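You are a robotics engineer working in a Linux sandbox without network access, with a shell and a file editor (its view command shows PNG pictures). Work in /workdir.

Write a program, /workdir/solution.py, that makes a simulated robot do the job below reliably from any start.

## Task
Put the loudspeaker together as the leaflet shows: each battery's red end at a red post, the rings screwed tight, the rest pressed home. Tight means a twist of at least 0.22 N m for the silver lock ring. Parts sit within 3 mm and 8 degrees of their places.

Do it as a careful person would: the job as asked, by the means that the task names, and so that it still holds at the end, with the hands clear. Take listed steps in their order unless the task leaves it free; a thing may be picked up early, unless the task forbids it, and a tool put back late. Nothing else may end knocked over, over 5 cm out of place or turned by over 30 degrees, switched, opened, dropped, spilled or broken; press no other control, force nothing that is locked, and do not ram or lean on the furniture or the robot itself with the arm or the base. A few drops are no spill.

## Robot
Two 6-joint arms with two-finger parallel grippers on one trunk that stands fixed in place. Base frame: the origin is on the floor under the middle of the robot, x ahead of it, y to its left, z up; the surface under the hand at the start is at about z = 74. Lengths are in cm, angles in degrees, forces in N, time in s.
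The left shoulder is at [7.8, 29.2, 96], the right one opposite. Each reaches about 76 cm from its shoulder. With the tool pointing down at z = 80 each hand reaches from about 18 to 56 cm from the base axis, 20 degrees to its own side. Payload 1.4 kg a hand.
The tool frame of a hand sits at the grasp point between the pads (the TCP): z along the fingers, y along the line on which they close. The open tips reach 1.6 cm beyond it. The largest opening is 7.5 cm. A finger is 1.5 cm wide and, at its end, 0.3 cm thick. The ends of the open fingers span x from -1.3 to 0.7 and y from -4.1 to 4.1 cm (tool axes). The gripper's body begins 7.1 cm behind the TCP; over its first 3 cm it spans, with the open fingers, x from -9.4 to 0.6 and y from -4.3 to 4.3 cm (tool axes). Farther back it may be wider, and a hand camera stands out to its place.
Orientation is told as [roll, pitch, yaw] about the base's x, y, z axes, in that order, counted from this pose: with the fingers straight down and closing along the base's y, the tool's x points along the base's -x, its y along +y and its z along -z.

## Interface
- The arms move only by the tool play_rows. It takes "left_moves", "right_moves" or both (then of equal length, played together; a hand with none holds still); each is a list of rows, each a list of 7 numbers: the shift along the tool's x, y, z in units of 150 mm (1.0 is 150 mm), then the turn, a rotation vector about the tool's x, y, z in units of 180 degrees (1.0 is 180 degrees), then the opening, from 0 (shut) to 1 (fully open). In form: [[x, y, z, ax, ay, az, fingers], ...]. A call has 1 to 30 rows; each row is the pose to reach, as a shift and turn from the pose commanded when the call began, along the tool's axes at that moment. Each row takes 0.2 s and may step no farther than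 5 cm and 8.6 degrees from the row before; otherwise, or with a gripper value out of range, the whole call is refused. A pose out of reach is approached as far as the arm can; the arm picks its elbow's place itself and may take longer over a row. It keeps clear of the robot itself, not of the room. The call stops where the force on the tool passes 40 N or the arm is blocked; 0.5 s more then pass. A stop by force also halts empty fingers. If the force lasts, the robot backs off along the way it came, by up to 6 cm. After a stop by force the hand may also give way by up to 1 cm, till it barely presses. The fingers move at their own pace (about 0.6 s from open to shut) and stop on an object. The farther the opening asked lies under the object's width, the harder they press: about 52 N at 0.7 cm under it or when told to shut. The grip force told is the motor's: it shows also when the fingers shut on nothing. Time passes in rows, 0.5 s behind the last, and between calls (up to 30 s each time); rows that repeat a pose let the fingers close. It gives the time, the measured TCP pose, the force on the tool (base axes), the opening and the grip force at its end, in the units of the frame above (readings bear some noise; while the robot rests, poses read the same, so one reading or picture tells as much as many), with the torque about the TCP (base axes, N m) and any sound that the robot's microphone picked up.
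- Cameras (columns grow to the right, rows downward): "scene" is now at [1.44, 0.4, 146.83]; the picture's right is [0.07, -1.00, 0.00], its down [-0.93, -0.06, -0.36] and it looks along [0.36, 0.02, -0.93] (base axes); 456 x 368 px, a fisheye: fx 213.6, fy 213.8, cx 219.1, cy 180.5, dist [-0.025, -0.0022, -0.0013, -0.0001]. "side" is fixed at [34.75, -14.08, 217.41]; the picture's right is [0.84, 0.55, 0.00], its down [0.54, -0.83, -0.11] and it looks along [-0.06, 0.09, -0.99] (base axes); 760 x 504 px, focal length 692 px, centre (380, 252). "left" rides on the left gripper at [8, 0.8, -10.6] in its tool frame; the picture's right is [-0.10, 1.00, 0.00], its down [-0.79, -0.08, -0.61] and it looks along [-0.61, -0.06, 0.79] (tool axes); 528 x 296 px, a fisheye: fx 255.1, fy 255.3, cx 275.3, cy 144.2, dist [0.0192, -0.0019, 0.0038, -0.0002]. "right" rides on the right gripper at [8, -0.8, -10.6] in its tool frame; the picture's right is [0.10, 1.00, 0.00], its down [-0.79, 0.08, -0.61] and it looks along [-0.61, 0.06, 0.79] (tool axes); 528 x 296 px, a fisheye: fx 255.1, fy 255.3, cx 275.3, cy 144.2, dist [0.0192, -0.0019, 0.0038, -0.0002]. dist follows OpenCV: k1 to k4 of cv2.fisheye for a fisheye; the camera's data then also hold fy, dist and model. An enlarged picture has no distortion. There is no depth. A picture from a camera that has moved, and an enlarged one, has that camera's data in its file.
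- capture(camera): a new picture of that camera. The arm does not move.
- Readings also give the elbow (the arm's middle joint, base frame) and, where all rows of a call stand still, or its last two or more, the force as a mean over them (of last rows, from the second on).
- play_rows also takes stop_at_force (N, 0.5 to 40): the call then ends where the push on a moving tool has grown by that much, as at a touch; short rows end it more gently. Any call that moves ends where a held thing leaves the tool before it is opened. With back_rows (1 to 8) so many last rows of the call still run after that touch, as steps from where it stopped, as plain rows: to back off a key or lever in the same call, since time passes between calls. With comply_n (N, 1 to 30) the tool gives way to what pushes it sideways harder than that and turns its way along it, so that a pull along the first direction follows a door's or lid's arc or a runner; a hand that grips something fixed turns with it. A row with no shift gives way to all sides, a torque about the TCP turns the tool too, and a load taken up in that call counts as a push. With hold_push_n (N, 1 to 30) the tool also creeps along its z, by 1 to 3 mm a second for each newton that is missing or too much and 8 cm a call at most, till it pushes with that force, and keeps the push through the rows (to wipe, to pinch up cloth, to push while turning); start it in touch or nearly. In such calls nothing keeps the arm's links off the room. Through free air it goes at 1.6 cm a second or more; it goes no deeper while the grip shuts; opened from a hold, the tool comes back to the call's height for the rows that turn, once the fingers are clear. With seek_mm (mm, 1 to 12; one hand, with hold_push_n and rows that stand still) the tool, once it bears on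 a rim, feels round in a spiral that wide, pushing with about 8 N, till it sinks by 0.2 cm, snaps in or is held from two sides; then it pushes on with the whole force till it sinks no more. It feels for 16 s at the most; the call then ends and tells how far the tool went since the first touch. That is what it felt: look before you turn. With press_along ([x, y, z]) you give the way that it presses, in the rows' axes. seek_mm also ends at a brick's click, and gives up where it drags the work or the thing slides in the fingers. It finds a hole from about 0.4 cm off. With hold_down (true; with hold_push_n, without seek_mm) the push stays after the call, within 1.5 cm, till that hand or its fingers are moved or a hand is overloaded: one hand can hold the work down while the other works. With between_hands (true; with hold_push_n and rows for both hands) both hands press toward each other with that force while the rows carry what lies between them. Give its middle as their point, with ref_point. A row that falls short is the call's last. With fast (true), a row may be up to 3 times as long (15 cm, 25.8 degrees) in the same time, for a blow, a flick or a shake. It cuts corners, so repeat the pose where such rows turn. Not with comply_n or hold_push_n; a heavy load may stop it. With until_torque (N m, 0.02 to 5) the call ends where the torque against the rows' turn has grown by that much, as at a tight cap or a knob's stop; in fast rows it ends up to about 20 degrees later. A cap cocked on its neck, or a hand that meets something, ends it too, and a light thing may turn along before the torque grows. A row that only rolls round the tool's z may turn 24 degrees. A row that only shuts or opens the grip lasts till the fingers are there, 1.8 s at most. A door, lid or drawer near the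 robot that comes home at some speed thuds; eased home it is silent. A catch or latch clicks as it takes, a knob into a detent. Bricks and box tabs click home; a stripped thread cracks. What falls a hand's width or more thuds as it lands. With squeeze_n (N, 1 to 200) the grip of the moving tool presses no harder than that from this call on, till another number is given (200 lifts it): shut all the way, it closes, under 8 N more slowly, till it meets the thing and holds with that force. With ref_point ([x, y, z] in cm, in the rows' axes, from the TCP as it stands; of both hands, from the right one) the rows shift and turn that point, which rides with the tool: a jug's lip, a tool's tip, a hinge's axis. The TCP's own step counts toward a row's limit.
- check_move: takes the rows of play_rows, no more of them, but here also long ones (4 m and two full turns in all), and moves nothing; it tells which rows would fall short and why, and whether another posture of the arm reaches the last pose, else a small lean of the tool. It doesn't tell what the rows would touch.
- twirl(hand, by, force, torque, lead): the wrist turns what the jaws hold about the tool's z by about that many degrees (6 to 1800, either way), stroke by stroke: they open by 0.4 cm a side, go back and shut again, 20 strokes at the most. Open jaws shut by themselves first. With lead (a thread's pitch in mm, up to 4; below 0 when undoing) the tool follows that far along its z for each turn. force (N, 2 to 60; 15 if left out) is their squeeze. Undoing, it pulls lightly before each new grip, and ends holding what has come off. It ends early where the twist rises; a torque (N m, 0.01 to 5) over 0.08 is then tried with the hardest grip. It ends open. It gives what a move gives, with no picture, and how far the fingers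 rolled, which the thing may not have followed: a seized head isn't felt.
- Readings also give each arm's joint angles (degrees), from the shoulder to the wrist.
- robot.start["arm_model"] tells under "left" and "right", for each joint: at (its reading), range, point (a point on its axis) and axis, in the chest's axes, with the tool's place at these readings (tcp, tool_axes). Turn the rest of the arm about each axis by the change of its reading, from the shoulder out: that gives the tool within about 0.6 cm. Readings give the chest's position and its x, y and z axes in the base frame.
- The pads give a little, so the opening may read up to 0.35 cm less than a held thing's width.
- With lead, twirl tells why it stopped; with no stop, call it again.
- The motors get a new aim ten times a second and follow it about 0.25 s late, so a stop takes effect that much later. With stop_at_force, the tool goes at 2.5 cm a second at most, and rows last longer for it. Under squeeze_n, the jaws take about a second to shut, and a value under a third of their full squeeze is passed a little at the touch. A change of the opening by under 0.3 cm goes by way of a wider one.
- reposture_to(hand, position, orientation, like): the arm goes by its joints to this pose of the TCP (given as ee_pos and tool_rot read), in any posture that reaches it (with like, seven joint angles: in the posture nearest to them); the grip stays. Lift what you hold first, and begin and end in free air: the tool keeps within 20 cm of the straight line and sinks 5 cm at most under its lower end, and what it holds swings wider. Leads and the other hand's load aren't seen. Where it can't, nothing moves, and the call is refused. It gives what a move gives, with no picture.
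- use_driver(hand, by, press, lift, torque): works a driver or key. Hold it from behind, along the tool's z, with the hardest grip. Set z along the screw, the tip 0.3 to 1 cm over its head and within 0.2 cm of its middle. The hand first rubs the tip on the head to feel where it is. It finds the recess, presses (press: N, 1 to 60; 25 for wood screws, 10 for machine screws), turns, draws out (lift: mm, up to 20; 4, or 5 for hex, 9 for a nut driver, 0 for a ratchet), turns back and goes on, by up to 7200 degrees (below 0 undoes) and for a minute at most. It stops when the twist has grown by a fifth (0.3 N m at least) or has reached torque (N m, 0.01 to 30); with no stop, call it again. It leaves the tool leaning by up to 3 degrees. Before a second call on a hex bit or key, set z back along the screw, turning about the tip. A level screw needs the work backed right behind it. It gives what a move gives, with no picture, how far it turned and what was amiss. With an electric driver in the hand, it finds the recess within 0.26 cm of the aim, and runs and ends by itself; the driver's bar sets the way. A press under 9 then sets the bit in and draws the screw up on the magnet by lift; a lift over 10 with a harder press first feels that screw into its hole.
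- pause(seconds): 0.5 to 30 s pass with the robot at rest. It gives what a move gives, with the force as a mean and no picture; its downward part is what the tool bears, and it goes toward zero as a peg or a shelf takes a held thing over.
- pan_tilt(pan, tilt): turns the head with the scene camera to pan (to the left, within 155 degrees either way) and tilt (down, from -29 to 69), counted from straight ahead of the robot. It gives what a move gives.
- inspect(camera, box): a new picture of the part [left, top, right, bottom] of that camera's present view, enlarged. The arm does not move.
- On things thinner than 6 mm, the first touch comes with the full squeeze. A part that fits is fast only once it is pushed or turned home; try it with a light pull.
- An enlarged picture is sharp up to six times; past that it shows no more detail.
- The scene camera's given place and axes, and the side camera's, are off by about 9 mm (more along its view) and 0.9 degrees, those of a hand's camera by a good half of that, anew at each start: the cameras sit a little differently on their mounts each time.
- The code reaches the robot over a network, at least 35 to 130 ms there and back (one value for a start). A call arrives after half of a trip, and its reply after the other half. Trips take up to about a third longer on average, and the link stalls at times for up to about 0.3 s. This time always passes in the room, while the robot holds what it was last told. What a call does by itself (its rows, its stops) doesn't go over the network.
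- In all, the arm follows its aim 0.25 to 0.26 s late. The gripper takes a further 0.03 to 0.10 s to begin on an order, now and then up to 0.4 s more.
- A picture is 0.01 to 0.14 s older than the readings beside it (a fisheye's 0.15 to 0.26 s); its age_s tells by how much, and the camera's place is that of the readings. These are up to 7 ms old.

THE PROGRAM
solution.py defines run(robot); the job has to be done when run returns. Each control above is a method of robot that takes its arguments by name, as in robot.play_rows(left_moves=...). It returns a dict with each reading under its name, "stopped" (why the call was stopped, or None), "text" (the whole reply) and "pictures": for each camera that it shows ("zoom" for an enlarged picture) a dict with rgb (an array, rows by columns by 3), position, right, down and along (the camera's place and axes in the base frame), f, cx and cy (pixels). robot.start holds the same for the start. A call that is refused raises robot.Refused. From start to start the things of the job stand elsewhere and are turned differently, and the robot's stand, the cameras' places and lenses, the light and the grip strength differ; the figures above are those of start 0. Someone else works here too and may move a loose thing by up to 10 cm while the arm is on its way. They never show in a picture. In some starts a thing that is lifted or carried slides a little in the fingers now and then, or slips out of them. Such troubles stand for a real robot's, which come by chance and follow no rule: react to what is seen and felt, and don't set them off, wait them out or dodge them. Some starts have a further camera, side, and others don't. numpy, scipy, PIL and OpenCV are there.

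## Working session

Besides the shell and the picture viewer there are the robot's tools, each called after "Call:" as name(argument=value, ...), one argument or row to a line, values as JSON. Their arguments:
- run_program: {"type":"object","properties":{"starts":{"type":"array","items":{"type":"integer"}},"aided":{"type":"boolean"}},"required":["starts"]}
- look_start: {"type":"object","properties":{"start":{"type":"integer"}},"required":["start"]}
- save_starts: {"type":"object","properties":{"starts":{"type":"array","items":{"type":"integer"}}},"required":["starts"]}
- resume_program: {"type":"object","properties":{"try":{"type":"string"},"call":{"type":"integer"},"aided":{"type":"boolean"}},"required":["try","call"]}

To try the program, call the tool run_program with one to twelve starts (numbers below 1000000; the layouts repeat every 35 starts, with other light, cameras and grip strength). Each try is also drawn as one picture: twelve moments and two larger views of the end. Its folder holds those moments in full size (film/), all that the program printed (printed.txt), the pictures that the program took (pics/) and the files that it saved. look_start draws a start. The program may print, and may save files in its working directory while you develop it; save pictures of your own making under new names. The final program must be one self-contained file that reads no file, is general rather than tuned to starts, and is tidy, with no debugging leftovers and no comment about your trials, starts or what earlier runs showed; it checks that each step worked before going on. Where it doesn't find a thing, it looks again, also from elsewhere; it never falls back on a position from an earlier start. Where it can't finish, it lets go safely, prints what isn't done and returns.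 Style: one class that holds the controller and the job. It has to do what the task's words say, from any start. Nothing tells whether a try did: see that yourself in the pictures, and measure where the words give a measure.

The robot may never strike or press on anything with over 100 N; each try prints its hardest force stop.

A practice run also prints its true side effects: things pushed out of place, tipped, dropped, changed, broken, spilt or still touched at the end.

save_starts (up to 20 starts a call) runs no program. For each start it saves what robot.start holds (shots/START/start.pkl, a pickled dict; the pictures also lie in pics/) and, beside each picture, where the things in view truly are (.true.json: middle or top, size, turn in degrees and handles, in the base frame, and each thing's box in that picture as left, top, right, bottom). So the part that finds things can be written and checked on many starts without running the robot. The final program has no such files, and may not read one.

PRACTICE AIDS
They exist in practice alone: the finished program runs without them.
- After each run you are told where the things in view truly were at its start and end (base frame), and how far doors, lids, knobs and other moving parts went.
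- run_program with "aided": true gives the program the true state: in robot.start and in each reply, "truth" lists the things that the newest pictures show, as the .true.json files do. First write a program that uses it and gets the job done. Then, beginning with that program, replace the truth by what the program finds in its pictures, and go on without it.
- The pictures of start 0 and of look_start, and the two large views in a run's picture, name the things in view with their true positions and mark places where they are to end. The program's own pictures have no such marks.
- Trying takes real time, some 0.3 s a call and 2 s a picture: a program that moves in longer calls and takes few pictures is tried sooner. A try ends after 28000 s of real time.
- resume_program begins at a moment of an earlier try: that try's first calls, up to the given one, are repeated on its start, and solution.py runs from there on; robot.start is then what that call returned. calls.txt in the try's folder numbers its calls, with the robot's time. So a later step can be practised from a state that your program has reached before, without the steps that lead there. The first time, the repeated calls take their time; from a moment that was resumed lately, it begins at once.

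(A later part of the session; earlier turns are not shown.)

```bash
cd /workdir && cat src/35_planning.py src/60_handling.py
```

```text
# ---------------------------------------------------------------- heights and clearance

CELL = 0.125
MAP_CORNER, MAP_SIZE = np.array([0.0, -70.0]), (760, 1120)
MARGINS = (0.04, 0.15, 0.3, 0.6, 1.2, 2.4)
CROWDING = (np.inf, 3.0, 1.0, 0.4, 0.15, 0.0)


def cells_of(points):
    cell = ((points[..., :2] - MAP_CORNER) / CELL).astype(np.int32)
    return cell[..., 0].clip(0, MAP_SIZE[0] - 1), cell[..., 1].clip(0, MAP_SIZE[1] - 1)


def widened(heights, radius):
    size = 2 * int(round(radius / CELL)) + 1
    return cv2.dilate(heights, cv2.getStructuringElement(cv2.MORPH_ELLIPSE, (size, size)))


def relief(ground, things):
    """Height maps of the ground with the things on it, one for each margin of safety."""
    sure, loose = ground.copy(), np.zeros_like(ground)
    for thing in things:
        points = apply(thing.pose, shape_of(thing.kind).skin)
        np.maximum.at(sure if thing.seated else loose, cells_of(points), points[:, 2])
    heights = np.maximum(sure, widened(loose, 0.25))
    return np.array([widened(heights, margin) + np.float32(margin) for margin in MARGINS])


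def gaps(heights, tools, points):
    """The least height of points, carried by each of a stack of tool poses, over a height map."""
    spots = np.einsum('nij,pj->npi', tools[:, :3, :3].astype(np.float32), points.astype(np.float32), optimize=True)
    spots += tools[:, None, :3, 3].astype(np.float32)
    return (spots[..., 2] - heights[cells_of(spots)]).min(1)


def crowding_cost(maps, tools, narrow, wide):
    """How close the hand comes to anything at each pose; infinite where it would touch."""
    cost = np.zeros(len(tools))
    for points, spare in zip(gripper_points(round(narrow, 1), round(wide, 1)), (0, 2)):
        near = np.flatnonzero(np.isfinite(cost))
        for level in range(4 - spare // 2, -1, -1):
            near = near[gaps(maps[level + spare], tools[near], points) < 0] if len(near) else near
            cost[near] += CROWDING[level]
    return cost


def body_clearance(hand, tools):
    """How far a hand keeps from the robot's platform and from its own shoulder."""
    x, y, z = np.moveaxis(tools[..., :3, :3] @ HAND_CORNERS.T + tools[..., :3, 3:], -2, 0)
    platform = np.maximum(x - 16.8 + (y / 30) ** 2, z - 85.4)
    return np.minimum(np.minimum(platform, x - 5), np.hypot(x - 6, y - 30 * SIDES[hand]) - 5.8).min(-1)


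def posture_cost(arm, tools):
    """How awkward each of a stack of tool poses is for an arm; infinite where it is out of reach."""
    true = solve_joints(arm.name, shift(-arm.errors[BASE]) @ tools)
    read = true - joint_errors(arm, true)
    room = np.minimum(read - JOINT_LOW, JOINT_HIGH - read)
    room[:, 2] = np.minimum(room[:, 2], true[:, 2] - JOINT_LOW[2])
    cost = np.sum((1 - room / [12, 12, 35, 12, 12, 25]).clip(0) ** 2 * [2, 2, 4, 2, 2, 2], -1)
    lean = np.degrees(np.arcsin(-tools[:, 2, 0].clip(-1, 1)))
    cost += ((lean - 12) / 22) ** 2 + (tools[:, 2, 1] / 0.3) ** 2
    cost[(room.min(-1) < 2) | (tools[:, 2, 2] > -0.5)] = np.inf
    near = np.flatnonzero(np.isfinite(cost) & (tools[:, 0, 3] < 42))
    clearance = np.minimum(body_clearance(arm.name, forward(arm.name, read[near])),
                           body_clearance(arm.name, tools[near]) + 2)
    cost[near] += np.where(clearance < 1.5, np.inf, (1 - clearance / 5).clip(0) * 4)
    return cost


def way_out(tools):
    """The direction in which the jaws leave a thing: as nearly upward as their faces allow."""
    closing = tools[..., :3, 1]
    return unit(Z - closing * closing[..., 2:])


def stance_cost(arm, maps, tools, width, spare):
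    """The cost of working at each tool pose with the jaws `spare` wider than a thing."""
    above = tools.copy()
    above[:, :3, 3] += 2.5 * way_out(tools)
    cost = np.maximum(posture_cost(arm, tools), posture_cost(arm, above))
    able = np.flatnonzero(np.isfinite(cost))
    cost[able] += crowding_cost(maps, tools[able], width, min(width + spare, 7.5))
    return cost


# ---------------------------------------------------------------- grasps

FINGERTIP = np.array([0.45, 0, 1.6])
PRESS_ATTITUDES = np.array([tool_attitude(yaw, tilt, roll) for yaw in range(-120, 121, 10)
                            for tilt in range(0, 56, 5) for roll in (0, -8, 8, -16, 16, -24, 24)])


@lru_cache(None)
def grasps_of(kind):
    """Ways to hold a part: tool poses in its frame, with their widths and costs."""
    specks = shape_of(kind).specks
    tools, widths, costs = [], [], []
    for pinch in PARTS[kind].holds:
        across, along = pinch.reach
        patch = np.array([(x, 0, z) for x in np.linspace(-across, across, 15 if across else 1)
                          for z in np.linspace(-along, along, 15)])
        for swung in range(-180, 180, 6 if len(pinch.frames) < 3 else 9):
            attitude = turn(Y, swung) @ TOOL_DOWN
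            for tool, cost in pinches(attitude, patch, pinch.reach):
                for frame in pinch.frames:
                    local = apply(inverse(frame @ tool), specks)
                    beside = np.abs(local[:, 1]) - pinch.width / 2
                    if not np.any((beside > 0.08) & (beside < 2) & (depth_in_finger(local) > -0.15)):
                        tools.append(frame @ tool)
                        widths.append(pinch.width)
                        costs.append(cost + pinch.cost)
    return Record(tools=np.array(tools), widths=np.array(widths), costs=np.array(costs))


def pinches(attitude, patch, reach):
    """Places of the tool, at one attitude, at which the pads cover enough of a patch."""
    found = {}
    for down in (Z, -Z, X, -X):
        ahead = -down @ attitude[:3, 2]
        if ahead < 0.55:
            continue
        aside = np.cross(Y, down)
        tip = attitude[:3, :3] @ [0.05 - 0.45 * down @ attitude[:3, 0], 0, 1.6]
        half, broad = np.abs(down)[[0, 2]] @ reach, np.abs(aside)[[0, 2]] @ reach
        for offset in (0,) if broad < 1 else (0, broad - 0.6, 0.6 - broad):
            for depth in (0.3, 0.45, 0.6, 0.8, 1.1, 1.5):
                tool = shift(down * (half - depth) + aside * offset - tip) @ attitude
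                local = apply(inverse(tool), patch)
                inside = depth_in_finger(local) * (local[:, 0] > -1.0)
                if inside.max() > 0.15 and depth < 2 * half + 0.85:
                    span = length(np.ptp(local[inside > 0.05], axis=0))
                    cost = 0.12 / inside.max() ** 2 * 0.5 + 0.5 / (span + 0.1) + 0.2 * abs(offset)
                    found[depth, offset, tuple(down)] = tool, cost
    return found.values()

    # ------------------------------------------------------------ choosing grasps

    def stances(self, arm, kind, pose, chosen, spare, lifts=(0,)):
        """For some grasps of a part at a pose: the least cost, and the part's spun pose that has it."""
        grasps, spins = grasps_of(kind), PARTS[kind].spins
        poses = np.array([shift(0, 0, lift) @ pose @ spin for lift in lifts for spin in spins])
        costs = np.full((len(chosen), len(poses)), np.inf)
        downward = poses[:, 2, :3] @ grasps.tools[chosen, :3, 2].T < -0.5
        level = np.abs(poses[:, 2, :3] @ grasps.tools[chosen, :3, 1].T) < 0.6
        for width in np.unique(grasps.widths[chosen]):
            rows, columns = np.nonzero((downward & level).T & (grasps.widths[chosen] == width)[:, None])
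            if len(rows):
                costs[rows, columns] = stance_cost(arm, self.maps, poses[columns] @ grasps.tools[chosen[rows]], width, spare)
        costs += np.repeat(np.array(lifts) * 2 + (np.array(lifts) > 0), len(spins))
        return costs.min(1), poses[costs.argmin(1)]

    def direct_plan(self, arm, thing, seat):
        """The cheapest grasp with which an arm can both pick a part up and put it in its seat."""
        grasps, spec = grasps_of(thing.kind), PARTS[thing.kind]
        chosen = np.flatnonzero(((seat @ spec.spins)[:, 2, :3] @ grasps.tools[:, :3, 2].T).min(0) < -0.55)
        picking, picks = self.stances(arm, thing.kind, thing.pose, chosen, 1.2)
        able = np.isfinite(picking)
        if not able.any():
            return Record(cost=np.inf)
        chosen, picking, picks = chosen[able], picking[able], picks[able]
        placing, places = self.stances(arm, thing.kind, seat, chosen, 0.4, np.unique(np.linspace(0, spec.let_go, 4)))
        total = picking + 1.5 * placing + 1.5 * grasps.costs[chosen]
        best = total.argmin()
        return Record(cost=total[best], arm=arm, grasp=grasps.tools[chosen[best]], width=grasps.widths[chosen[best]],
                      pick=inverse(thing.pose) @ picks[best], place=places[best], seat=seat,
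                      parts=(picking[best], placing[best], grasps.costs[chosen[best]]))

    # ------------------------------------------------------------ picking up

    def pick(self, thing, plan):
        arm = plan.arm
        self.engage(arm)
        self.remap()
        arm.opening = min(plan.width + 2.0, 7.5)
        tool = thing.pose @ plan.pick @ plan.grasp
        self.travel(arm, self.raised(arm, tool, 5.0))
        if not self.fix_on_thing(arm, thing, thing.guesses):
            raise Setback(f'the {thing.kind} is not where it was')
        self.remap(without=thing)
        plan = self.direct_plan(arm, thing, plan.seat)
        if not np.isfinite(plan.cost):
            raise Setback(f'the {thing.kind} cannot be gripped as it lies')
        tool = thing.pose @ plan.pick @ plan.grasp
        arm.opening = min(plan.width + 1.2, 7.5)
        self.travel(arm, shift(2.4 * way_out(tool)) @ tool)
        if not self.fix_on_thing(arm, thing):
            raise Setback(f'the {thing.kind} is not where it was')
        tool = thing.pose @ plan.pick @ plan.grasp
        self.follow(arm, self.line(arm, shift(1.5 * way_out(tool)) @ tool, 3.0))
        self.settle(arm, tool, 0.12, 0.09, 2.0)
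        thing.grip = inverse(true_tool(arm)) @ thing.pose @ plan.pick
        self.set_jaws(arm, plan.width + 0.4, plan.width + 0.4, plan.width, 0.0, 0.0, 0.0, squeeze_n=200)
        arm.held = thing
        thing.grip = thing.first_grip = shift(0, -(thing.grip @ plan.grasp)[1, 3], 0) @ thing.grip
        self.follow(arm, self.line(arm, shift(2.5 * way_out(tool)) @ tool, 4.0), rest=1)
        return plan

    # ------------------------------------------------------------ putting in

    def observe(self, arm, seat):
        """Measures the held part and the kit in one picture."""
        thing, shape = arm.held, shape_of(arm.held.kind)
        point = (apply(seat, shape.middle) + apply(true_tool(arm) @ thing.grip, shape.middle)) / 2
        view = self.hand_view(arm, point, 12.0)
        if not self.fix_in_hand(arm, view):
            raise Setback(f'the {thing.kind} is not in the hand')
        if not self.fix_on_kit(arm, view, apply(seat, shape.middle)):
            raise Setback('the case is not recognised')
        return motion_between(shape.middle, seat, true_tool(arm) @ thing.grip)

    def insert(self, plan):
        arm, thing = plan.arm, plan.arm.held
        spec, shape = PARTS[thing.kind], shape_of(thing.kind)
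        lift = plan.place[2, 3] - plan.seat[2, 3]
        seat = shift(0, 0, -lift) @ plan.place
        foot = apply(inverse(seat), apply(seat, shape.middle) * [1, 1, 0] + apply(seat, shape.skin)[:, 2].min() * Z)

        def tool_at(height):
            return shift(0, 0, height) @ seat @ inverse(thing.grip)

        def bear(*push):
            return self.bear(arm, tool_at(0), apply(thing.grip, foot), *push)[0]

        self.travel(arm, self.raised(arm, tool_at(spec.entry), 1.2))
        self.observe(arm, seat)
        for attempt in range(4):
            for _ in range(3):
                hover = swung_up(arm, tool_at(spec.entry), 0.6)
                degrees = min(2.0, 9 / shape.radius), min(2.0, 9 / shape.radius), spec.twist
                self.settle(arm, hover, 0.04, 0.25, degrees, apply(thing.grip, foot))
                before = apply(true_tool(arm) @ thing.grip, foot)
                height = self.observe(arm, seat)[2]
                if length((apply(true_tool(arm) @ thing.grip, foot) - before) * [1, 1, 0.3]) < 0.07:
                    break
            self.lower(arm, height - spec.entry + 0.45)
            self.sounds = ''
            height, force = self.observe(arm, seat)[2], 0
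            for _ in range(14):
                if 'snap' in self.sounds or force > spec.push or (lift and height < lift + 0.1):
                    break
                before, height = height, bear(force, min(0.4, max(height - lift, 0.1)))
                if before - height < 0.12:
                    force += 2 + force // 4
                    if force == 4 and height > spec.entry - 0.25:
                        self.observe(arm, seat)
                        for sway in (1.5, 2.5):
                            if height > spec.entry - 0.25:
                                height = bear(3, 0.15, [(sway * np.cos(a), sway * np.sin(a), 0) for a in np.arange(16) * np.pi / 4] + [(0, 0, 0)] * 2)
                    if force > 6 and height > spec.entry - 0.25:
                        break
            self.ease(arm)
            if self.observe(arm, seat)[2] < spec.entry - 0.25 or not spec.push:
                break
            self.follow(arm, self.line(arm, tool_at(spec.entry + 1.0), 3.0))
        return seat

    def release(self, arm, width):
        thing = arm.held
        thing.pose, thing.grip, arm.held = true_tool(arm) @ thing.grip, None, None
        self.set_jaws(arm, width + 0.5)
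        tool = true_tool(arm)
        self.follow(arm, self.line(arm, shift(2.5 * way_out(tool)) @ tool, 3.0), rest=1)

    # ------------------------------------------------------------ pressing home

    def press_plan(self, arm, pose, spot):
        """The easiest pose in which the fingertips of an arm rest on a spot of a part."""
        tools = PRESS_ATTITUDES.copy()
        if spot.closing is not None:
            tools = tools[np.abs(tools[:, :3, 1] @ pose[:3, :3] @ spot.closing) > 0.96]
        tools[:, :3, 3] = apply(pose, spot.point) - tools[:, :3, :3] @ FINGERTIP
        costs = stance_cost(arm, self.maps, tools, spot.opening, 0) + np.abs(tools[:, 2, 1]) * 10 * min(spot.opening, 1)
        return Record(cost=costs.min(), arm=arm, tool=tools[costs.argmin()])

    def press_home(self, thing, seat, spot, arms):
        self.remap(without=thing)
        plan = min((self.press_plan(arm, seat, spot) for arm in arms), key=lambda plan: plan.cost)
        if not np.isfinite(plan.cost):
            raise Setback(f'the {thing.kind} cannot be pressed')
        self.remap()
        arm, point = plan.arm, apply(seat, spot.point)
        proud = max(middle_of(thing)[2] - apply(seat, shape_of(thing.kind).middle)[2], 0)
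        arm.opening = spot.opening
        self.travel(arm, shift(0, 0, proud + 1.5) @ plan.tool)
        self.fix_on_kit(arm, self.hand_view(arm, point, 12), point)
        self.settle(arm, swung_up(arm, shift(0, 0, proud) @ plan.tool, 0.6), 0.08, 0.3, 3, FINGERTIP)
        self.lower(arm, 1.1)
        self.sounds = ''
        for force in (2, 5, 8, 12, 16, 20):
            if self.bear(arm, plan.tool, FINGERTIP, force, 0.2)[1] > 0.6 or 'snap' in self.sounds:
                break
        self.ease(arm)
        self.follow(arm, self.line(arm, shift(0, 0, 2.5) @ plan.tool, 4.0))

    # ------------------------------------------------------------ screwing

    def screw_plan(self, arm, seat):
        """The grasp and the run of bearings (ring poses) with which an arm turns a ring farthest."""
        grasps, best = grasps_of('ring'), Record(cost=np.inf)
        bearings = np.array([turn(Z, degrees) for degrees in range(175, -180, -5)])
        for grasp, cost in zip(grasps.tools, grasps.costs):
            if grasp[2, 2] < -0.55 and grasp[2, 0] < 0.05 and apply(grasp, FINGERTIP)[2] > 0.3:
                poses = placed(np.eye(4), seat[:3, 3]) @ bearings
                costs = stance_cost(arm, self.maps, poses @ grasp, 5.6, 1.6)
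                for count in range(4, 22):
                    runs = np.convolve(np.minimum(costs, 1e6), np.ones(count) / count, 'valid') + cost + 40 / count
                    if runs.min() < min(best.cost, 1e3):
                        best = Record(cost=runs.min(), arm=arm, grasp=grasp, poses=poses[runs.argmin():][:count])
        return best

    def turn_ring(self, plan, height, squeeze):
        """One stroke on a ring that stands so high over its seat.  Gives the torque at its end."""
        arm = plan.arm
        tools = shift(0, 0, height) @ plan.poses @ plan.grasp
        arm.opening = 7.2
        if apart(true_tool(arm), tools[-1])[1] < 10:
            self.follow(arm, tools[::-1], rest=1)
        self.settle(arm, tools[0], 0.25, 0.2, 3, tries=2)
        self.set_jaws(arm, 0.0, 0.0, 0.0, 0.0, squeeze_n=squeeze)
        self.follow(arm, shift(0, 0, -0.2) @ tools[1:], rest=2, free=False)
        lag = solve_joints(arm.name, arm.command) - arm.joints - lead_of(arm, arm.joints, arm.way)
        effects = joint_effects(arm, plan.poses[0][:3, 3] + height * Z)
        load = np.linalg.solve(np.degrees(effects.T), lag * STIFFNESS) * [100, 100, 100, 1, 1, 1]
        self.ease(arm)
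        self.set_jaws(arm, 7.2, 7.2)
        return lag, load
```

```bash
cd /workdir && cat src/50_controller.py
```

```text
# ---------------------------------------------------------------- the controller and the job

class Setback(Exception):
    """A step did not work out; the job looks again and tries anew."""


def read_pose(reply, hand):
    pose = shift(reply[hand + '_ee_pos'])
    pose[:3, :3] = Rotation.from_euler('xyz', reply[hand + '_tool_rot'], degrees=True).as_matrix()
    return pose @ TOOL_DOWN


def new_arm(hand, start):
    pose, lens = read_pose(start, hand), start['pictures'][hand]
    return Record(name=hand, lens=lens, mount=inverse(pose) @ view_of(lens).pose, command=pose, in_step=False,
                  joints=read_joints(start, hand), way=np.ones(6, int), extra_lead=np.zeros((2, 6)),
                  errors=np.zeros(len(ERROR_SPREAD)), doubt=np.diag(ERROR_SPREAD ** 2),
                  opening=7.5, width=7.5, squeeze=0.0, held=None, parked=False)


def lead_of(arm, joints, way):
    """How far the command has to be ahead of joints that move in these directions."""
    return way * friction(joints) + arm.extra_lead[(way + 1) // 2, range(6)]


def learn_lead(arm, goal, moved):
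    """Corrects the leads of the joints that moved by what they fell short of a goal."""
    arm.extra_lead[(arm.way + 1) // 2, range(6)] += moved * LEARNING * (goal - arm.joints).clip(-0.6, 0.6)
    arm.extra_lead = arm.extra_lead.clip(-1, 1)


def idle_aim(arm):
    """The command under which no joint strains against its friction."""
    return arm.joints + arm.extra_lead.mean(0)


def new_thing(kind, pose, seated=False):
    return Record(kind=kind, pose=pose, seated=seated, grip=None, failures=0)


def middle_of(thing):
    return apply(thing.pose, shape_of(thing.kind).middle)


class Assembler:
    def __init__(self, robot):
        self.robot = robot
        self.arms = [new_arm(hand, robot.start) for hand in SIDES]
        self.ground = np.full(MAP_SIZE, MAT, np.float32)
        self.things = []
        self.case = None
        self.sounds = ''
        self.maps = relief(self.ground, [])

    # ------------------------------------------------------------ moving

    def note(self, reply):
        """Takes the readings of a reply into the state of both arms."""
        for arm in self.arms:
            joints = read_joints(reply, arm.name)
            travel, arm.joints = np.abs(joints - arm.joints).sum(), joints
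            keep = np.ones(len(ERROR_SPREAD))
            keep[REMAINDER] = np.exp(-(travel / 50) ** 2 - 0.02 * min(travel, 1))
            arm.errors *= keep
            arm.doubt = arm.doubt * np.outer(keep, keep) + np.diag((1 - keep ** 2) * ERROR_SPREAD ** 2)
            arm.width, arm.squeeze = reply[arm.name + '_width'], reply[arm.name + '_grasp_force']
        self.sounds += str(reply.get('heard') or '')
        return reply

    def send(self, arm, commands, openings=None, **options):
        """Plays commanded poses, dividing long steps.  Tells whether they all ran."""
        steps, last = [], arm.command
        for pose, opening in zip(commands, openings or [arm.opening] * len(commands)):
            distance, degrees = apart(last, pose)
            count = int(max(distance / 4.8, degrees / 7.5)) + 1
            steps += [(between(last, pose, (k + 1) / count), opening) for k in range(count)]
            last = pose
        while steps:
            rows = []
            while steps and len(rows) < 30 and apart(arm.command, steps[0][0])[1] < 80:
                last, arm.opening = steps.pop(0)
                six = untwist(inverse(arm.command) @ last)
                rows.append([*map(float, np.r_[six[:3] / 15, six[3:] / np.pi]), min(max(arm.opening / 7.5, 0.0), 1.0)])
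            reply = self.note(self.robot.play_rows(**{arm.name + '_moves': rows}, **options))
            arm.command = last
            if reply['stopped'] or 'out of reach' in reply['text']:
                arm.command, arm.in_step = read_pose(reply, arm.name), False
                return False
        return True

    def aim(self, arm, aims, openings=None, **options):
        """Commands joint angles, one set a row."""
        if not self.send(arm, forward(arm.name, np.array(aims)), openings, **options):
            raise Setback('the arm was stopped')

    def drive(self, arm, path, rest=2, free=True):
        """Takes the joints through readings, leading each by its friction, which it learns in free air."""
        aim, at, run = idle_aim(arm), arm.joints, np.zeros(6)
        aims = []
        for goal in path:
            moving = np.abs(goal - at) > 0.03
            way = np.where(moving, np.sign(goal - at), arm.way).astype(int)
            run = run * (way == arm.way) + moving * np.abs(goal - at)
            arm.way, at = way, np.where(moving, goal, at)
            aim = np.where(moving, at + lead_of(arm, at, way), aim)
            aims.append(aim)
        arm.parked = False
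        self.aim(arm, aims + aims[-1:] * rest)
        if free:
            learn_lead(arm, at, run > 0.8 * RUN_UP)

    def follow(self, arm, path, rest=2, free=True):
        """Takes the true tool through poses."""
        self.drive(arm, [read_joints_for(arm, pose) for pose in path], rest, free)

    def line(self, arm, goal, speed):
        """Poses from the tool's present one straight to `goal`, at so many cm a second."""
        start = true_tool(arm)
        distance, degrees = apart(start, goal)
        count = int(max(distance, degrees / 4) / (0.2 * speed)) + 1
        return [between(start, goal, (k + 1) / count) for k in range(count)]

    def stroke(self, arm, step):
        """Turns some joints by small angles.  They back off first, since a joint at rest sticks."""
        moving, goal = step != 0, arm.joints + step
        effects = joint_effects(arm, true_tool(arm)[:3, 3])
        arm.way = np.where(moving & (np.abs(effects[2]) > 0.03), -np.sign(effects[2]), arm.way).astype(int)
        aim = np.where(moving, goal + lead_of(arm, goal, arm.way), idle_aim(arm))
        back = aim - moving * arm.way * (1.3 * (2 * friction(goal) + RUN_UP) + (step * arm.way).clip(0) / 2)
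        self.aim(arm, [back, aim, aim])
        learn_lead(arm, goal, moving)

    def settle(self, arm, goal, across, upward, degrees=1.5, point=(0, 0, 1.5), tries=6):
        """Brings a point of the tool to rest at its place in `goal`, within the given tolerances.

        Sideways the aim is the arc on which the shoulder alone would lower the point.
        """
        if apart(true_tool(arm), goal)[0] > 0.9 or apart(true_tool(arm), goal)[1] > 3.5:
            self.follow(arm, self.line(arm, goal, 3.0))
        for attempt in range(tries + 1):
            tool = true_tool(arm)
            effects = joint_effects(arm, apply(tool, point))
            scale = np.diag(1 / np.r_[across, across, upward, np.radians(np.broadcast_to(degrees, 3))])
            scale[:2, 2] = -effects[:2, 1] / effects[2, 1] / across
            miss, effects = scale @ motion_between(point, tool, goal), scale @ effects
            worst = max(length(miss[:2]), abs(miss[2]), length(miss[3:]))
            if worst < 1 + attempt / 10 or attempt == tries:
                return attempt
            self.stroke(arm, fewest_joints(effects, miss))

    def lower(self, arm, depth):
        """Lets the tool down by the shoulder alone, so that the other joints keep their aim."""
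        step = -np.eye(6)[1] * depth / joint_effects(arm, true_tool(arm)[:3, 3])[2, 1]
        self.drive(arm, [arm.joints + step * share for share in (0.4, 0.7, 1)], rest=1, free=False)

    def bear(self, arm, goal, point, force, depth=0.0, sways=((0, 0, 0),) * 3):
        """Pushes a point of the tool down its line in `goal`: by `depth`, and by winding up the soft joints.

        Each sway is a row with a sideways force and a torque about the vertical added.
        Gives the height of the point over its place in `goal`, and how far it is off the line.
        """
        height = (apply(true_tool(arm), point) - apply(goal, point))[2]
        pose = shift(0, 0, height - depth) @ goal
        step, effects = read_joints_for(arm, pose) - arm.joints, joint_effects(arm, apply(pose, point))
        back, forth = (lead_of(arm, arm.joints, np.full(6, way)) for way in (-1, 1))
        aims = []
        for x, y, torque in sways:
            push = step + np.degrees(np.array([x / 100, y / 100, -force / 100, 0, 0, torque]) @ effects) / STIFFNESS
            aims.append(idle_aim(arm) + push + (forth - back) / 2 * np.tanh(2 * push / friction(arm.joints)))
        self.aim(arm, [(solve_joints(arm.name, arm.command) + aims[0]) / 2] + aims[1:])
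        off = apply(true_tool(arm), point) - apply(goal, point)
        return off[2], length(off[:2])

    def ease(self, arm):
        """Takes all push off the tool where it stands."""
        command = forward(arm.name, idle_aim(arm))
        self.send(arm, [between(arm.command, command, share) for share in (0.35, 0.7, 1, 1)])

    def raised(self, arm, pose, lift):
        """A pose so much higher, drawn in toward the shoulder as far as the arm needs for that."""
        inward = unit((pose[:3, 3] - [6, 30 * SIDES[arm.name], 0]) * [-1, -1, 0])
        for pull in np.arange(0, 15, 0.5):
            higher = shift(lift * Z + pull * inward) @ pose
            if true_joints_for(arm, higher)[2] - max(arm.errors[2], 0) > JOINT_LOW[2] + 4:
                break
        return higher

    def travel(self, arm, goal):
        """Takes the hand, and what it holds, over everything in the way to a pose."""
        start, end = true_joints(arm), true_joints_for(arm, goal)
        shares = np.linspace(0, 1, int(np.abs(end - start).max() / 4.5) + 2)
        poses = shift(arm.errors[BASE]) @ forward(arm.name, start + np.outer(shares, end - start))
        points = np.vstack(gripper_points(0.0, round(arm.width, 0)))
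        if arm.held:
            points = np.vstack([points, apply(arm.held.grip, shape_of(arm.held.kind).specks)])
        needed = poses[:, 2, 3] - gaps(self.maps[-1], poses, points)
        needed = ndimage.maximum_filter1d(needed, 3)
        needed = np.minimum(np.maximum.accumulate(needed), np.maximum.accumulate(needed[::-1])[::-1])
        path = [self.raised(arm, pose, max(0, height - pose[2, 3])) for pose, height in zip(poses, needed)]
        rise = self.line(arm, path[0], 10) + path[:1] if needed[0] > poses[0, 2, 3] + 0.3 else []
        count = int(apart(path[-1], goal)[0] / 1.5) + 1
        sink = [between(path[-1], goal, k / count) for k in range(count + 1)]
        arm.extra_lead *= np.exp(-np.abs(end - start).sum() / 150)
        self.follow(arm, rise + path[1:] + sink)
        if not arm.in_step:
            self.resume_command(arm)

    def resume_command(self, arm):
        """Sets the commanded pose outright, after rows that did not run as sent."""
        angles = Rotation.from_matrix((arm.command @ TOOL_DOWN)[:3, :3]).as_euler('xyz', degrees=True)
        try:
            self.note(self.robot.reposture_to(hand=arm.name, position=arm.command[:3, 3].tolist(),
                                              orientation=angles.tolist()))
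            arm.in_step = True
        except self.robot.Refused:
            arm.in_step = False

    def set_jaws(self, arm, *openings, **options):
        self.send(arm, [arm.command] * (len(openings) + 1), [*openings, openings[-1]], **options)

    def park(self, arm):
        if not arm.parked:
            side = SIDES[arm.name]
            self.travel(arm, shift(23, 42 * side, 97) @ tool_attitude(30 * side, 0))
            arm.parked = True

    def engage(self, arm):
        """Clears the table of the other arm."""
        for other in self.arms:
            if other is not arm:
                self.park(other)

    def remap(self, without=None):
        self.maps = relief(self.ground, [t for t in self.things if t is not without and t.grip is None])

    # ------------------------------------------------------------ looking with the hands

    def hand_view(self, arm, point, radius):
        """An enlarged picture round a point, in the tool's frame and with the gripper masked."""
        local = apply(inverse(true_tool(arm) @ arm.mount), point)
        box = zoom_box(arm.lens, local, np.arctan(radius / length(local)), 88)
        view = seen_from(view_of(self.robot.inspect(camera=arm.name, box=box)['pictures']['zoom']), arm.mount)
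        mask_convex(view, gripper_pieces(arm.width), 3)
        return view

    def calibrate_mount(self, arm):
        """Finds where the camera sits on the hand from the outline of the fingers."""
        self.set_jaws(arm, 4.0)
        view = self.hand_view(arm, true_tool(arm)[:3, 3], 4.8)
        view.usable[:] = 1
        edges = finger_edges(arm.width)
        guesses = [shift(unit(arm.mount[:3, 3]) * d) for d in np.arange(-2, 2.1, 0.5)]
        fits = [fit_pose(view, lambda eye: edges, guess, covariance(0.6, 0.5), 0.2, prior=np.eye(4))
                for guess in search_pose(view, lambda eye: edges, guesses, (0, 0, 0), 4, 1.5, 0.05)[:3]]
        fit = max(fits, key=lambda fit: fit.merit)
        if fit.support > 0.75:
            arm.mount = inverse(fit.pose) @ arm.mount
        return fit.support > 0.75

    def hand_spread(self, arm, point):
        effects = error_effects(arm, point)
        return effects @ arm.doubt @ effects.T + covariance(0.03, 0.1)

    def absorb(self, arm, fit, expected, pivot, spread):
        """Shares what a fit differs from the expected pose between the arm's errors and the thing's pose."""
        point = apply(expected, pivot)
        effects, total = error_effects(arm, point), self.hand_spread(arm, point) + spread
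        relative = inverse(true_tool(arm)) @ fit.pose
        gain = arm.doubt @ effects.T
        arm.errors = arm.errors - gain @ np.linalg.solve(total, motion_between(pivot, expected, fit.pose))
        arm.doubt = arm.doubt - gain @ fit.information @ np.linalg.inv(np.eye(6) + total @ fit.information) @ gain.T
        if not spread.any():
            arm.errors[REMAINDER] += motion_between((0, 0, 0), true_tool(arm), expected @ inverse(relative))
        return true_tool(arm) @ relative

    def fix_on_kit(self, arm, view, point):
        """Corrects the hand's pose by where the picture shows the case and what is seated in it."""
        view = seen_from(view, view.pose)
        if arm.held:
            mask_convex(view, [apply(arm.held.grip, shape_of(arm.held.kind).specks)], 4)
        view.pose = true_tool(arm) @ arm.mount
        eye, into = view.pose[:3, 3], inverse(self.case.pose)
        bodies, screens = ([(shape_of(t.kind), into @ t.pose) for t in self.things
                            if t.grip is None and t.seated == seated] for seated in (True, False))
        edges_at, pivot = edge_source(bodies, screens), apply(into, point)
        spread = self.hand_spread(arm, point)
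        doubt = np.sqrt(np.trace(spread[:3, :3]))
        fit = fit_pose(view, edges_at, self.case.pose, spread, min(0.1 + doubt, 0.4), pivot)
        if fit.merit < 0.62 or doubt > 0.5:
            guesses = [shift(point + unit(eye - point) * d) @ turn(eye - point, a) @ shift(-point) @ self.case.pose
                       for a in np.array([0, -1, 1, -2, 2]) * min(2 * doubt, 3) for d in (0, -1, 1)]
            for guess in search_pose(view, edges_at, guesses, pivot, 13, min(1 + 2 * doubt, 5), 0.15)[:3]:
                other = fit_pose(view, edges_at, guess, spread, 0.35, pivot, self.case.pose)
                fit = max(fit, other, key=lambda fit: fit.merit)
        if fit.support < 0.5:
            return False
        self.absorb(arm, fit, self.case.pose, pivot, np.zeros((6, 6)))
        return True

    def fix_in_hand(self, arm, view):
        """Measures how the held part sits in the fingers."""
        thing, shape = arm.held, shape_of(arm.held.kind)
        edges_at = edge_source([(shape, np.eye(4))])
        pivot = apply(inverse(thing.grip), (0, 0, 1.0))
        spread = covariance((0.15, 0.08, 0.15), (2, 4, 3))
        fit = fit_pose(view, edges_at, thing.grip, spread, 0.15, pivot, thing.first_grip)
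        if fit.merit < 0.62:
            guesses = [thing.grip] + [shift(0, 0, 1) @ turn(axis, degrees) @ shift(0, 0, -1) @ thing.grip
                                      for axis in (Y, Z) for degrees in (-16, -8, 8, 16)]
            for guess in search_pose(view, edges_at, guesses, pivot, min(shape.radius, 7), 1.0, 0.06)[:3]:
                other = fit_pose(view, edges_at, guess, spread, 0.2, pivot, thing.first_grip)
                fit = max(fit, other, key=lambda fit: fit.merit)
        if fit.support > 0.5:
            thing.grip = fit.pose
        return fit.support > 0.5

    def fix_on_thing(self, arm, thing, guesses=()):
        """Measures where a loose part lies before the hand."""
        shape = shape_of(thing.kind)
        point, edges_at = middle_of(thing), edge_source([(shape, np.eye(4))])
        view = self.hand_view(arm, point, shape.radius + 2)
        view.pose = true_tool(arm) @ arm.mount
        total = self.hand_spread(arm, point) + thing.spread
        doubt = np.sqrt(np.trace(total[:3, :3]))
        starts = [thing.pose]
        if doubt > 0.3:
            nearer = unit(view.pose[:3, 3] - point)
            poses = [shift(nearer * d) @ pose for pose in [thing.pose, *guesses] for d in (0, -doubt, doubt)]
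            starts = search_pose(view, edge_source([(shape, np.eye(4))]), poses, shape.middle, shape.radius,
                                 min(3 * doubt, 2.5), 0.04 + shape.radius / 100)[:4]
        fit = max((fit_pose(view, edges_at, start, total, 0.2, shape.middle, thing.pose) for start in starts),
                  key=lambda fit: fit.merit)
        if fit.support < 0.55:
            return False
        thing.pose = self.absorb(arm, fit, thing.pose, shape.middle, thing.spread)
        thing.spread = np.linalg.inv(np.linalg.inv(thing.spread) + fit.information) + covariance(0.05, 0.5)
        return True
```

```bash
cd /workdir && cat dev/debug.py dev/x1.py dev/cfg.py dev/off.py dev/mock.py dev/vis.py dev/sub.py dev/brief.sh
```

```text
# ======== development only
import time, pickle, os
np.set_printoptions(precision=2, suppress=True, linewidth=200)
DBG = Record(keys=set(), n=0, truth=[], t=0, t0=time.time(), calls=0, pics=[], cpu=time.process_time())
def say(*a): print(f'[{DBG.calls} {DBG.t:.0f}s]', *a, flush=True)
class Spy:
    def __init__(s, robot):
        s.r = robot; s.Refused = robot.Refused; s.start = dict(robot.start)
        if 'left_ee_pos' not in s.start: s.start.update(robot.pause(seconds=.5))
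        s.start['pictures'] = dict(s.start.get('pictures') or {})
        for c in ('left', 'right', 'scene'):
            if c not in s.start['pictures']: s.start['pictures'].update(robot.capture(camera=c)['pictures'])
    def __getattr__(s, name):
        def call(**k):
            r = getattr(s.r, name)(**k); DBG.calls += 1; DBG.t = r.get('t', DBG.t); DBG.last = r
            if r.get('truth'): DBG.truth = r['truth']
            if name == 'inspect': DBG.pic = r['pictures']['zoom']
            for line in r['text'].split('\n'):
                if any(w in line for w in ('heard', 'out of reach', 'stopped in')): say('  !!', line[:250])
            for key in r:
                if key not in DBG.keys: DBG.keys.add(key); pass
                if 'sound' in key and r[key]: say('  !! sound', r[key])
            return r
        return call
def overlay(view, edges_at, pose, tag):
    im = (255 * (view.image[..., ::-1].clip(0, 255) / 255) ** .7).astype(np.uint8).copy()
    im[view.usable < .5] //= 2
    e = moved_edges(edges_at, pose, view.pose[:3, 3]); keep, px, n, w = project_edges(view, e)
    for u in px[::2]: cv2.circle(im, (int(u[0] * 16), int(u[1] * 16)), 8, (0, 0, 255), -1, cv2.LINE_AA, 4)
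    cv2.putText(im, tag, (3, 14), 0, .5, (0, 255, 255)); return im
_fit = fit_pose; FITS = []
def fit_pose(view, edges_at, *a, **k):
    r = _fit(view, edges_at, *a, **k); FITS.append((r, view, edges_at)); return r
def watch(name, text):
    old = getattr(Assembler, name)
    def new(self, *a, **k):
        FITS.clear(); before = text(self, None, *a, **k)
        out = old(self, *a, **k); line = text(self, (before, out), *a, **k)
        if FITS:
            r, view, edges_at = max(FITS, key=lambda f: f[0].merit); DBG.n += 1
            line = f'#{DBG.n} sup {r.support:.2f}/{r.seen:.0f}/{len(FITS)} ' + line
            cv2.imwrite(f'f{DBG.n:03d}.jpg', overlay(view, edges_at, r.pose, f'{DBG.n} c{DBG.calls} {name} {r.support:.2f}')); FITS.clear()
        if line: say(name, line)
        return out
    setattr(Assembler, name, new)
def deg(six): return np.r_[six[:3], np.degrees(six[3:])]
def truth_of(kind, near):
    c = [t for t in DBG.truth if kind in t['name']]
    return min(c, key=lambda t: length(np.array(t['centre']) - near)) if c else None
watch('calibrate_mount', lambda s, o, arm: arm.mount if o is None else f'{arm.name} {arm.mount[:3, 3]}')
watch('fix_on_kit', lambda s, o, arm, *a: true_tool(arm) if o is None else f'{arm.name} jump {deg(motion_between((0, 0, 1.5), o[0], true_tool(arm)))}')
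watch('fix_in_hand', lambda s, o, arm, *a: arm.held.grip if o is None else f'{arm.held.kind} w {arm.width} F {arm.squeeze} change {deg(motion_between(shape_of(arm.held.kind).middle, o[0], arm.held.grip))}')
watch('fix_on_thing', lambda s, o, arm, t, *a: inverse(true_tool(arm)) @ t.pose if o is None else
      f'{t.kind} rel change {deg(motion_between(shape_of(t.kind).middle, o[0], inverse(true_tool(arm)) @ t.pose))} at {middle_of(t)} tilt {angle(t.pose[:3, 2], Z):.0f}')
def _obs(s, o, arm, seat):
    if o is None: return
    c = apply(seat, shape_of(arm.held.kind).middle); t = truth_of(arm.held.kind, c)
    return f'OFF {deg(o[1])} ' + (f"truth {np.array(t['centre']) - c} tilt {t['tilt']} yaw {t['yaw']}" if t else '') + f" Fread {DBG.force.get(arm.name + '_ft_force')}"
watch('observe', _obs)
_note = Assembler.note
def note(self, reply): DBG.force = reply; return _note(self, reply)
Assembler.note = note
watch('settle', lambda s, o, arm, goal, *a, **k: DBG.calls if o is None else f'{DBG.calls - o[0]} calls {o[1]} err {deg(motion_between(a[3] if len(a) > 3 else (0, 0, 1.5), goal, true_tool(arm)))}')
watch('bear', lambda s, o, arm, goal, point, force, *a: None if o is None else f'{force} N {"SWAY" * (len(a) > 1)} h {o[1][0]:.2f} off {deg(motion_between(point, goal, true_tool(arm)))} Fread {DBG.force.get(arm.name + "_ft_force")} w {arm.width}')
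VERBOSE = True
def attitude(T): return f'lean {np.degrees(np.arcsin(-T[2, 0])):.0f} roll {np.degrees(np.arcsin(T[2, 1])):.0f} yaw {heading(T[:3, 1]) - 90:.0f}'
def from_truth(t):
    kind = t['name'].split()[-1]; s = shape_of(kind); c = np.array(t['centre']); guesses = []
    if kind == 'battery':
        R = turn(Z, t['yaw']) @ turn(Y, 90); guesses = [R @ turn(Y, a) for a in (-15, 15)] if c[2] < 75.9 else []
    elif kind in ('board', 'baffle'): R = turn(Z, t['yaw'] + 90)
    else:
        R = turn(Z, t['yaw'] + 90 * (kind == 'bumper'))
        if t['tilt']: guesses = [turn((np.cos(a), np.sin(a), 0), t['tilt']) @ R for a in np.radians(np.arange(0, 360, 20))]
    th = new_thing(kind, shift(c) @ R @ shift(-s.middle)); th.guesses = [shift(c) @ g @ shift(-s.middle) for g in guesses]
    th.spread = covariance(.3, (15, 15, 3) if guesses else (1, 1, 3)); th.failures = int(kind != 'battery' and t['tilt'] > 40); return th
def setup(robot):
    job = Assembler(Spy(robot)); R = job.robot
    for arm in job.arms: job.park(arm)
    R.pan_tilt(pan=0, tilt=60); r = R.capture(camera='scene'); truth = r['truth']; lens = r['pictures']['scene']; shots = []
    for p in [(x, y, 75) for x in (31, 60) for y in (-31, 0, 31)]:
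        local = apply(inverse(view_of(lens).pose), p)
        shots.append(R.inspect(camera='scene', box=zoom_box(lens, local, 19.5 / length(local), 76))['pictures']['zoom'])
    pickle.dump((lens, shots, truth), open('survey.pkl', 'wb'))
    job.things = [from_truth(t) for t in truth]
    K = CASES[SEED(robot, truth)]
    job.case = new_thing('case', shift(*K, MAT), True); job.things.append(job.case)
    job.ground[:] = TABLE; a, b = cells_of(np.array([[K[0] - 22.5, K[1] - 30], [K[0] + 8, K[1] + 30]]))
    job.ground[a[0]:a[1], b[0]:b[1]] = MAT; job.ground[cells_of(np.array([K[0] + 16, 0]))[0]:, b[0] + 60:b[1] - 60] = 100
    for t in job.things[:-1]:
        for seat in PARTS[t.kind].seats:
            if length(apply(job.case.pose @ seat, shape_of(t.kind).middle) - middle_of(t)) < .5: t.seated = True; t.pose = job.case.pose @ seat
    job.remap()
    for arm in job.arms:
        job.calibrate_mount(arm); side = SIDES[arm.name]; c = job.case.pose[:3, 3]
        for d, yaw, tilt in ((-9, 12), -30, 15), ((-6, 3), 10, 35), ((-7, 8), -70, 30):
            goal = shift(c + [d[0], d[1] * side, 12]) @ tool_attitude(yaw * side, tilt)
            job.travel(arm, job.raised(arm, goal, 0)); job.fix_on_kit(arm, job.hand_view(arm, c, 13), c)
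        say(arm.errors); job.park(arm)
    return job
def SEED(robot, truth):
    b = [t['centre'] for t in truth if 'board' in t['name']][0]
    if b[2] < 77.5 or abs((b[0] + 17.8 - 2.2 + 2.5) % 5 - 2.5) > 1: CASES[0] = (round((b[0] - 2.2) / 5) * 5 + 2.2, round((b[1] - .2) / 5) * 5 + .2)
    else: CASES[0] = (round((b[0] + 17.8 - 2.2) / 5) * 5 + 2.2, round((b[1] - .2) / 5) * 5 + .2)
    return 0
CASES = {}
def run(robot):
    seed = SEEDS.get(round(robot.start['left_ee_pos'][0] + robot.start['right_ee_pos'][1], 1)) if 'left_ee_pos' in robot.start else None
    job = setup(robot); say('seed', seed, CASES)
    for kind in JOBS.get(seed, KINDS):
        kind, _, which = kind.partition(':')
        for n, seat in enumerate(PARTS[kind].seats):
            if which and str(n) != which: continue
            seat = job.case.pose @ seat
            try: ok = one(job, kind, seat)
            except Setback as e:
                say('SETBACK', e); ok = False
                for arm in job.arms:
                    if arm.held: job.ease(arm); job.release(arm, arm.width + .5)
            if not ok and kind in ('baffle',): return
    say('cpu', time.process_time() - DBG.cpu, 'real', time.time() - DBG.t0)
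def one(job, kind, seat):
    if any(t.seated and t.kind == kind and length(t.pose[:3, 3] - seat[:3, 3]) < 1 for t in job.things): return True
    options = []
    for t in job.things:
        if t.kind == kind and not t.seated and not t.failures:
            job.remap(without=t); options += [(job.direct_plan(arm, t, seat), t) for arm in job.arms]
    if not options: return False
    plan, t = min(options, key=lambda o: o[0].cost); say('=====', kind, [round(float(o[0].cost), 1) for o in options])
    if not np.isfinite(plan.cost): return False
    t.failures = 1; t0 = time.time()
    plan = job.pick(t, plan); say('plan', plan.arm.name, plan.width, np.array(plan.parts), attitude(plan.place @ plan.grasp), 'lift', plan.place[2, 3] - seat[2, 3], 'w', plan.arm.width, plan.arm.squeeze)
    place = job.insert(plan); snapped = 'snap' in job.sounds; job.release(plan.arm, plan.width); arm = plan.arm
    c = apply(place, shape_of(kind).middle)
    def tell(tag):
        job.hand_view(arm, c, 7); u = truth_of(kind, c); say(tag, kind, 'w', arm.width, 'off', np.array(u['centre']) - c, 'tilt', u['tilt'], 'yaw', u['yaw'], 'real', round(time.time() - t0)); return np.array(u['centre']) - c
    off = tell('RELEASED')
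    if kind == 'ring' and length(off[:2]) < .5:
        job.remap(without=t); sp = job.screw_plan(arm, seat); job.remap()
        say('screw', sp.cost, len(sp.poses), attitude(sp.poses[0] @ sp.grasp), attitude(sp.poses[-1] @ sp.grasp))
        arm.opening = 7.2; job.travel(arm, shift(0, 0, off[2] + 2) @ sp.poses[0] @ sp.grasp); squeeze = 6; still = 0
        for k in range(30):
            lag, load = job.turn_ring(sp, off[2], squeeze); say('stroke', k, 'squeeze', squeeze, 'lag', lag, 'load', load)
            yaw = truth_of(kind, c)['yaw']; off = tell('turned')
            if abs(wrap(truth_of(kind, c)['yaw'] - yaw)) < 12: squeeze *= 1.4
            if squeeze > MAXSQ or 'crack' in job.sounds or length(off[:2]) > .5: break
        job.follow(arm, job.line(arm, shift(0, 0, 3) @ true_tool(arm), 4))
    if not snapped and length(off[:2]) < .5:
        for spot in PARTS[kind].presses:
            job.press_home(t, place if kind != 'battery' else seat, spot, [arm]); off = tell('PRESSED')
    say('RESULT', kind, off, 'snapped', snapped, job.sounds[:80])
    if length(off[:2]) > .5 or off[2] > 1: say('FAILED'); return False
    t.seated = True; t.pose = shift(0, 0, off[2] * (abs(off[2]) > .11)) @ place; job.remap()
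    job.fix_on_kit(arm, job.hand_view(arm, c, 12), c)
    return True
MAXSQ = 60
SEEDS = {20.9: 0, 16.0: 1, 31.9: 2, -10.1: 3, -10.3: 4, 10.3: 5, 21.1: 6, 14.6: 7, -9.5: 8, -5.9: 9, 24.5: 10, 18.9: 11, 28.5: 12, 23.8: 13, 15.4: 14, 24.2: 15, 15.8: 16, 16.5: 17, 15.6: 18, -8.4: 19}
KINDS=['battery','board','baffle','woofer']
W=['baffle','woofer:0','ring:0','grille:0']
JOBS={11:['battery','board','baffle'],19:['battery:1','board','baffle','knob'],7:['battery:0','board','baffle','knob'],10:W,15:W,18:W,13:W,
 5:['baffle','tweeter','tube','bumper:0'],4:['baffle','tweeter:0','tube','bumper:0'],6:['board','baffle','tube','knob','bumper:1']}
import pickle,json,time,sys,glob
for f in sorted(glob.glob('/workdir/src/[1-8]*.py')):
    pass
exec(compile(''.join(open(f).read() for f in sorted(glob.glob('/workdir/src/*.py'))),'solution.py','exec'))
np.set_printoptions(precision=2,suppress=True,linewidth=170)
sys.path.insert(0,'/workdir')
from tile import tile
exec(open('/workdir/dev/x1.py').read().split('def setup')[0])
def attitude(T): return f'lean {np.degrees(np.arcsin(-T[2, 0])):.0f} roll {np.degrees(np.arcsin(T[2, 1])):.0f} yaw {wrap(heading(T[:3, 1]) - 90):.0f}'
def truths(s):
    th={}
    for f in glob.glob(f'/workdir/shots/{s}/pics/*.true.json'):
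        for t in json.load(open(f))['things']: th[(t['name'],tuple(t['centre']))]=t
    return list(th.values())
def offline(s):
    job=Assembler(Record(start=pickle.load(open(f'/workdir/shots/{s}/start.pkl','rb')))); T=truths(s)
    job.things=[from_truth(t) for t in T]; b=[t['centre'] for t in T if 'board' in t['name']][0]; K=(b[0]+17.8,b[1])
    job.case=new_thing('case',shift(*K,MAT),True); job.things.append(job.case)
    job.ground[:] = TABLE; a, b = cells_of(np.array([[K[0] - 22.5, K[1] - 30], [K[0] + 8, K[1] + 30]]))
    job.ground[a[0]:a[1], b[0]:b[1]] = MAT; job.ground[cells_of(np.array([K[0] + 16, 0]))[0]:, b[0] + 60:b[1] - 60] = 100
    return job
# smoke test of the motion code against an ideal robot (no pictures)
exec(open('dev/off.py').read())
class Fake:
    class Refused(Exception): pass
    def __init__(s,job): s.T={a.name:a.command.copy() for a in job.arms}
    def reply(s):
        r={'stopped':None,'text':''}
        for h,T in s.T.items():
            q=solve_joints(h,T); k=SIDES[h]
            r[h+'_joint angles']=np.round([-k*q[0],q[1],0,q[2]+90,q[3]+90,k*q[4]+90,k*q[5]],1); r[h+'_ee_pos']=T[:3,3]; r[h+'_width']=2; r[h+'_grasp_force']=0
        return r
    def play_rows(s,**k):
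        for h in s.T:
            if h+'_moves' in k: row=np.array(k[h+'_moves'][-1]); s.T[h]=s.T[h]@twist(np.r_[row[:3]*15,row[3:6]*np.pi])
        return s.reply()
    def reposture_to(s,**k): return s.reply()
job=offline(int(sys.argv[1])); job.robot=Fake(job)
Assembler.fix_on_thing=lambda *a:True; Assembler.fix_on_kit=lambda *a:True; Assembler.fix_in_hand=lambda *a:True; Assembler.hand_view=lambda *a:None
t=[t for t in job.things if t.kind=='ring'][0]; seat=job.case.pose@PARTS['ring'].seats[0]
for k in 'baffle','woofer':
    u=[t for t in job.things if t.kind==k][0]; u.seated=True; u.pose=job.case.pose@PARTS[k].seats[0]
job.remap(without=t); p=min((job.direct_plan(a,t,seat) for a in job.arms),key=lambda p:p.cost); p=job.pick(t,p); job.insert(p); job.release(p.arm,p.width)
job.remap(without=t); t0=time.time()
for arm in job.arms:
  sp=job.screw_plan(arm,seat); print(time.time()-t0,sp.cost)
  if np.isfinite(sp.cost): print(len(sp.poses),attitude(sp.poses[0]@sp.grasp),attitude(sp.poses[-1]@sp.grasp),apply(sp.grasp,FINGERTIP)); print(job.turn_ring(sp,.5,6))
job.press_home(t,seat,PARTS['grille'].presses[0],job.arms)
import pickle,json,time,sys,glob
for f in sorted(glob.glob('/workdir/src/[1-4]*.py')): exec(compile(open(f).read(),f,'exec'))
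np.set_printoptions(precision=2,suppress=True,linewidth=170)
sys.path.insert(0,'/workdir')
from tile import tile
def pic_view(p):
    T=np.eye(4); T[:3,:3]=Rotation.from_matrix(np.array([p['right'],p['down'],p['along']]).T).as_matrix(); T[:3,3]=p['position']
    return make_view(p['rgb'],p['f'],(p['cx']-.5,p['cy']-.5),T)
def file_view(f):
    p=json.load(open(f+'.json')); p['rgb']=cv2.imread(f+'.png')[...,::-1]; return pic_view(p)
def draw(view,items,s=1.5,gamma=.7,text=''):
    im=cv2.resize((255*(view.image[...,::-1].clip(0,255)/255)**gamma).astype(np.uint8),None,fx=s,fy=s,interpolation=cv2.INTER_CUBIC)
    for k,(edges_at,pose) in enumerate(items):
        e=moved_edges(edges_at,pose,view.pose[:3,3]); keep,px,n,w=project_edges(view,e)
        for u in (px+.5)*s-.5: cv2.circle(im,(int(u[0]*16),int(u[1]*16)),8,[(0,0,255),(0,255,0),(255,0,255),(0,255,255)][k%4],-1,cv2.LINE_AA,4)
    cv2.putText(im,text,(3,14),0,.5,(0,255,255))
    return im
def E(shape): return lambda eye: visible_edges([(shape,np.eye(4))],eye)
R0=np.diag([-1.,1,-1])
def tool_pose(r,h):
    T=np.eye(4);T[:3,:3]=Rotation.from_euler('xyz',r[h+'_tool_rot'],degrees=True).as_matrix()@R0;T[:3,3]=r[h+'_ee_pos'];return T
def mount_of(l):
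    h=l['cam']; v=pic_view(l['pic']); v.pose=inverse(tool_pose(l['r'],h))@v.pose; w=l['r'][h+'_width']; ea=lambda e:finger_edges(w)
    p=search_pose(v,ea,[shift(unit(v.pose[:3,3])*d) for d in(-1.5,-1,-.5,0,.5,1,1.5)],(0,0,0),4,1.5,.05)[0]
    r=fit_pose(v,ea,p,covariance(.6,.5),.2,prior=np.eye(4))
    return inverse(r.pose)@v.pose, r, v.pose
def sub(f,a,b,n=1):
    f='/workdir/'+f; s=open(f).read(); assert a in s,(f,a); open(f,'w').write(s.replace(a,b,n))
def between(f,a,b,new):
    f='/workdir/'+f; s=open(f).read(); i=s.index(a); j=s.index(b,i) if b else len(s); open(f,'w').write(s[:i]+new+s[j:])
#!/bin/sh
# brief.sh RUN [from] [to] : condensed log
f=/workdir/runs/$1/log.txt; [ -f $f ] || f=/workdir/runs/$1/printed.txt
awk -v a=${2:-0} -v b=${3:-99999} '{n=substr($1,2)+0} n>=a && n<=b' $f | grep -v "fix_in_hand\|fix_on_kit\|calibrate" | sed 's/ Fread \[[^]]*\]//; s/  */ /g; s/\[ /[/g; s/ [0-9]*s\]/]/; s/ tilt [0-9]* yaw.*//; s/off \[\([^ ]* [^ ]*\) [^]]*\] w.*/off \1/; s/\(settle [0-9]*\) calls [0-9]* err \[\([^ ]* [^ ]* [^ ]*\).*/\1 \2/; s/observe OFF/obs/; s/\([ []-*\)0\./\1./g' | cut -c1-${W:-130}
```

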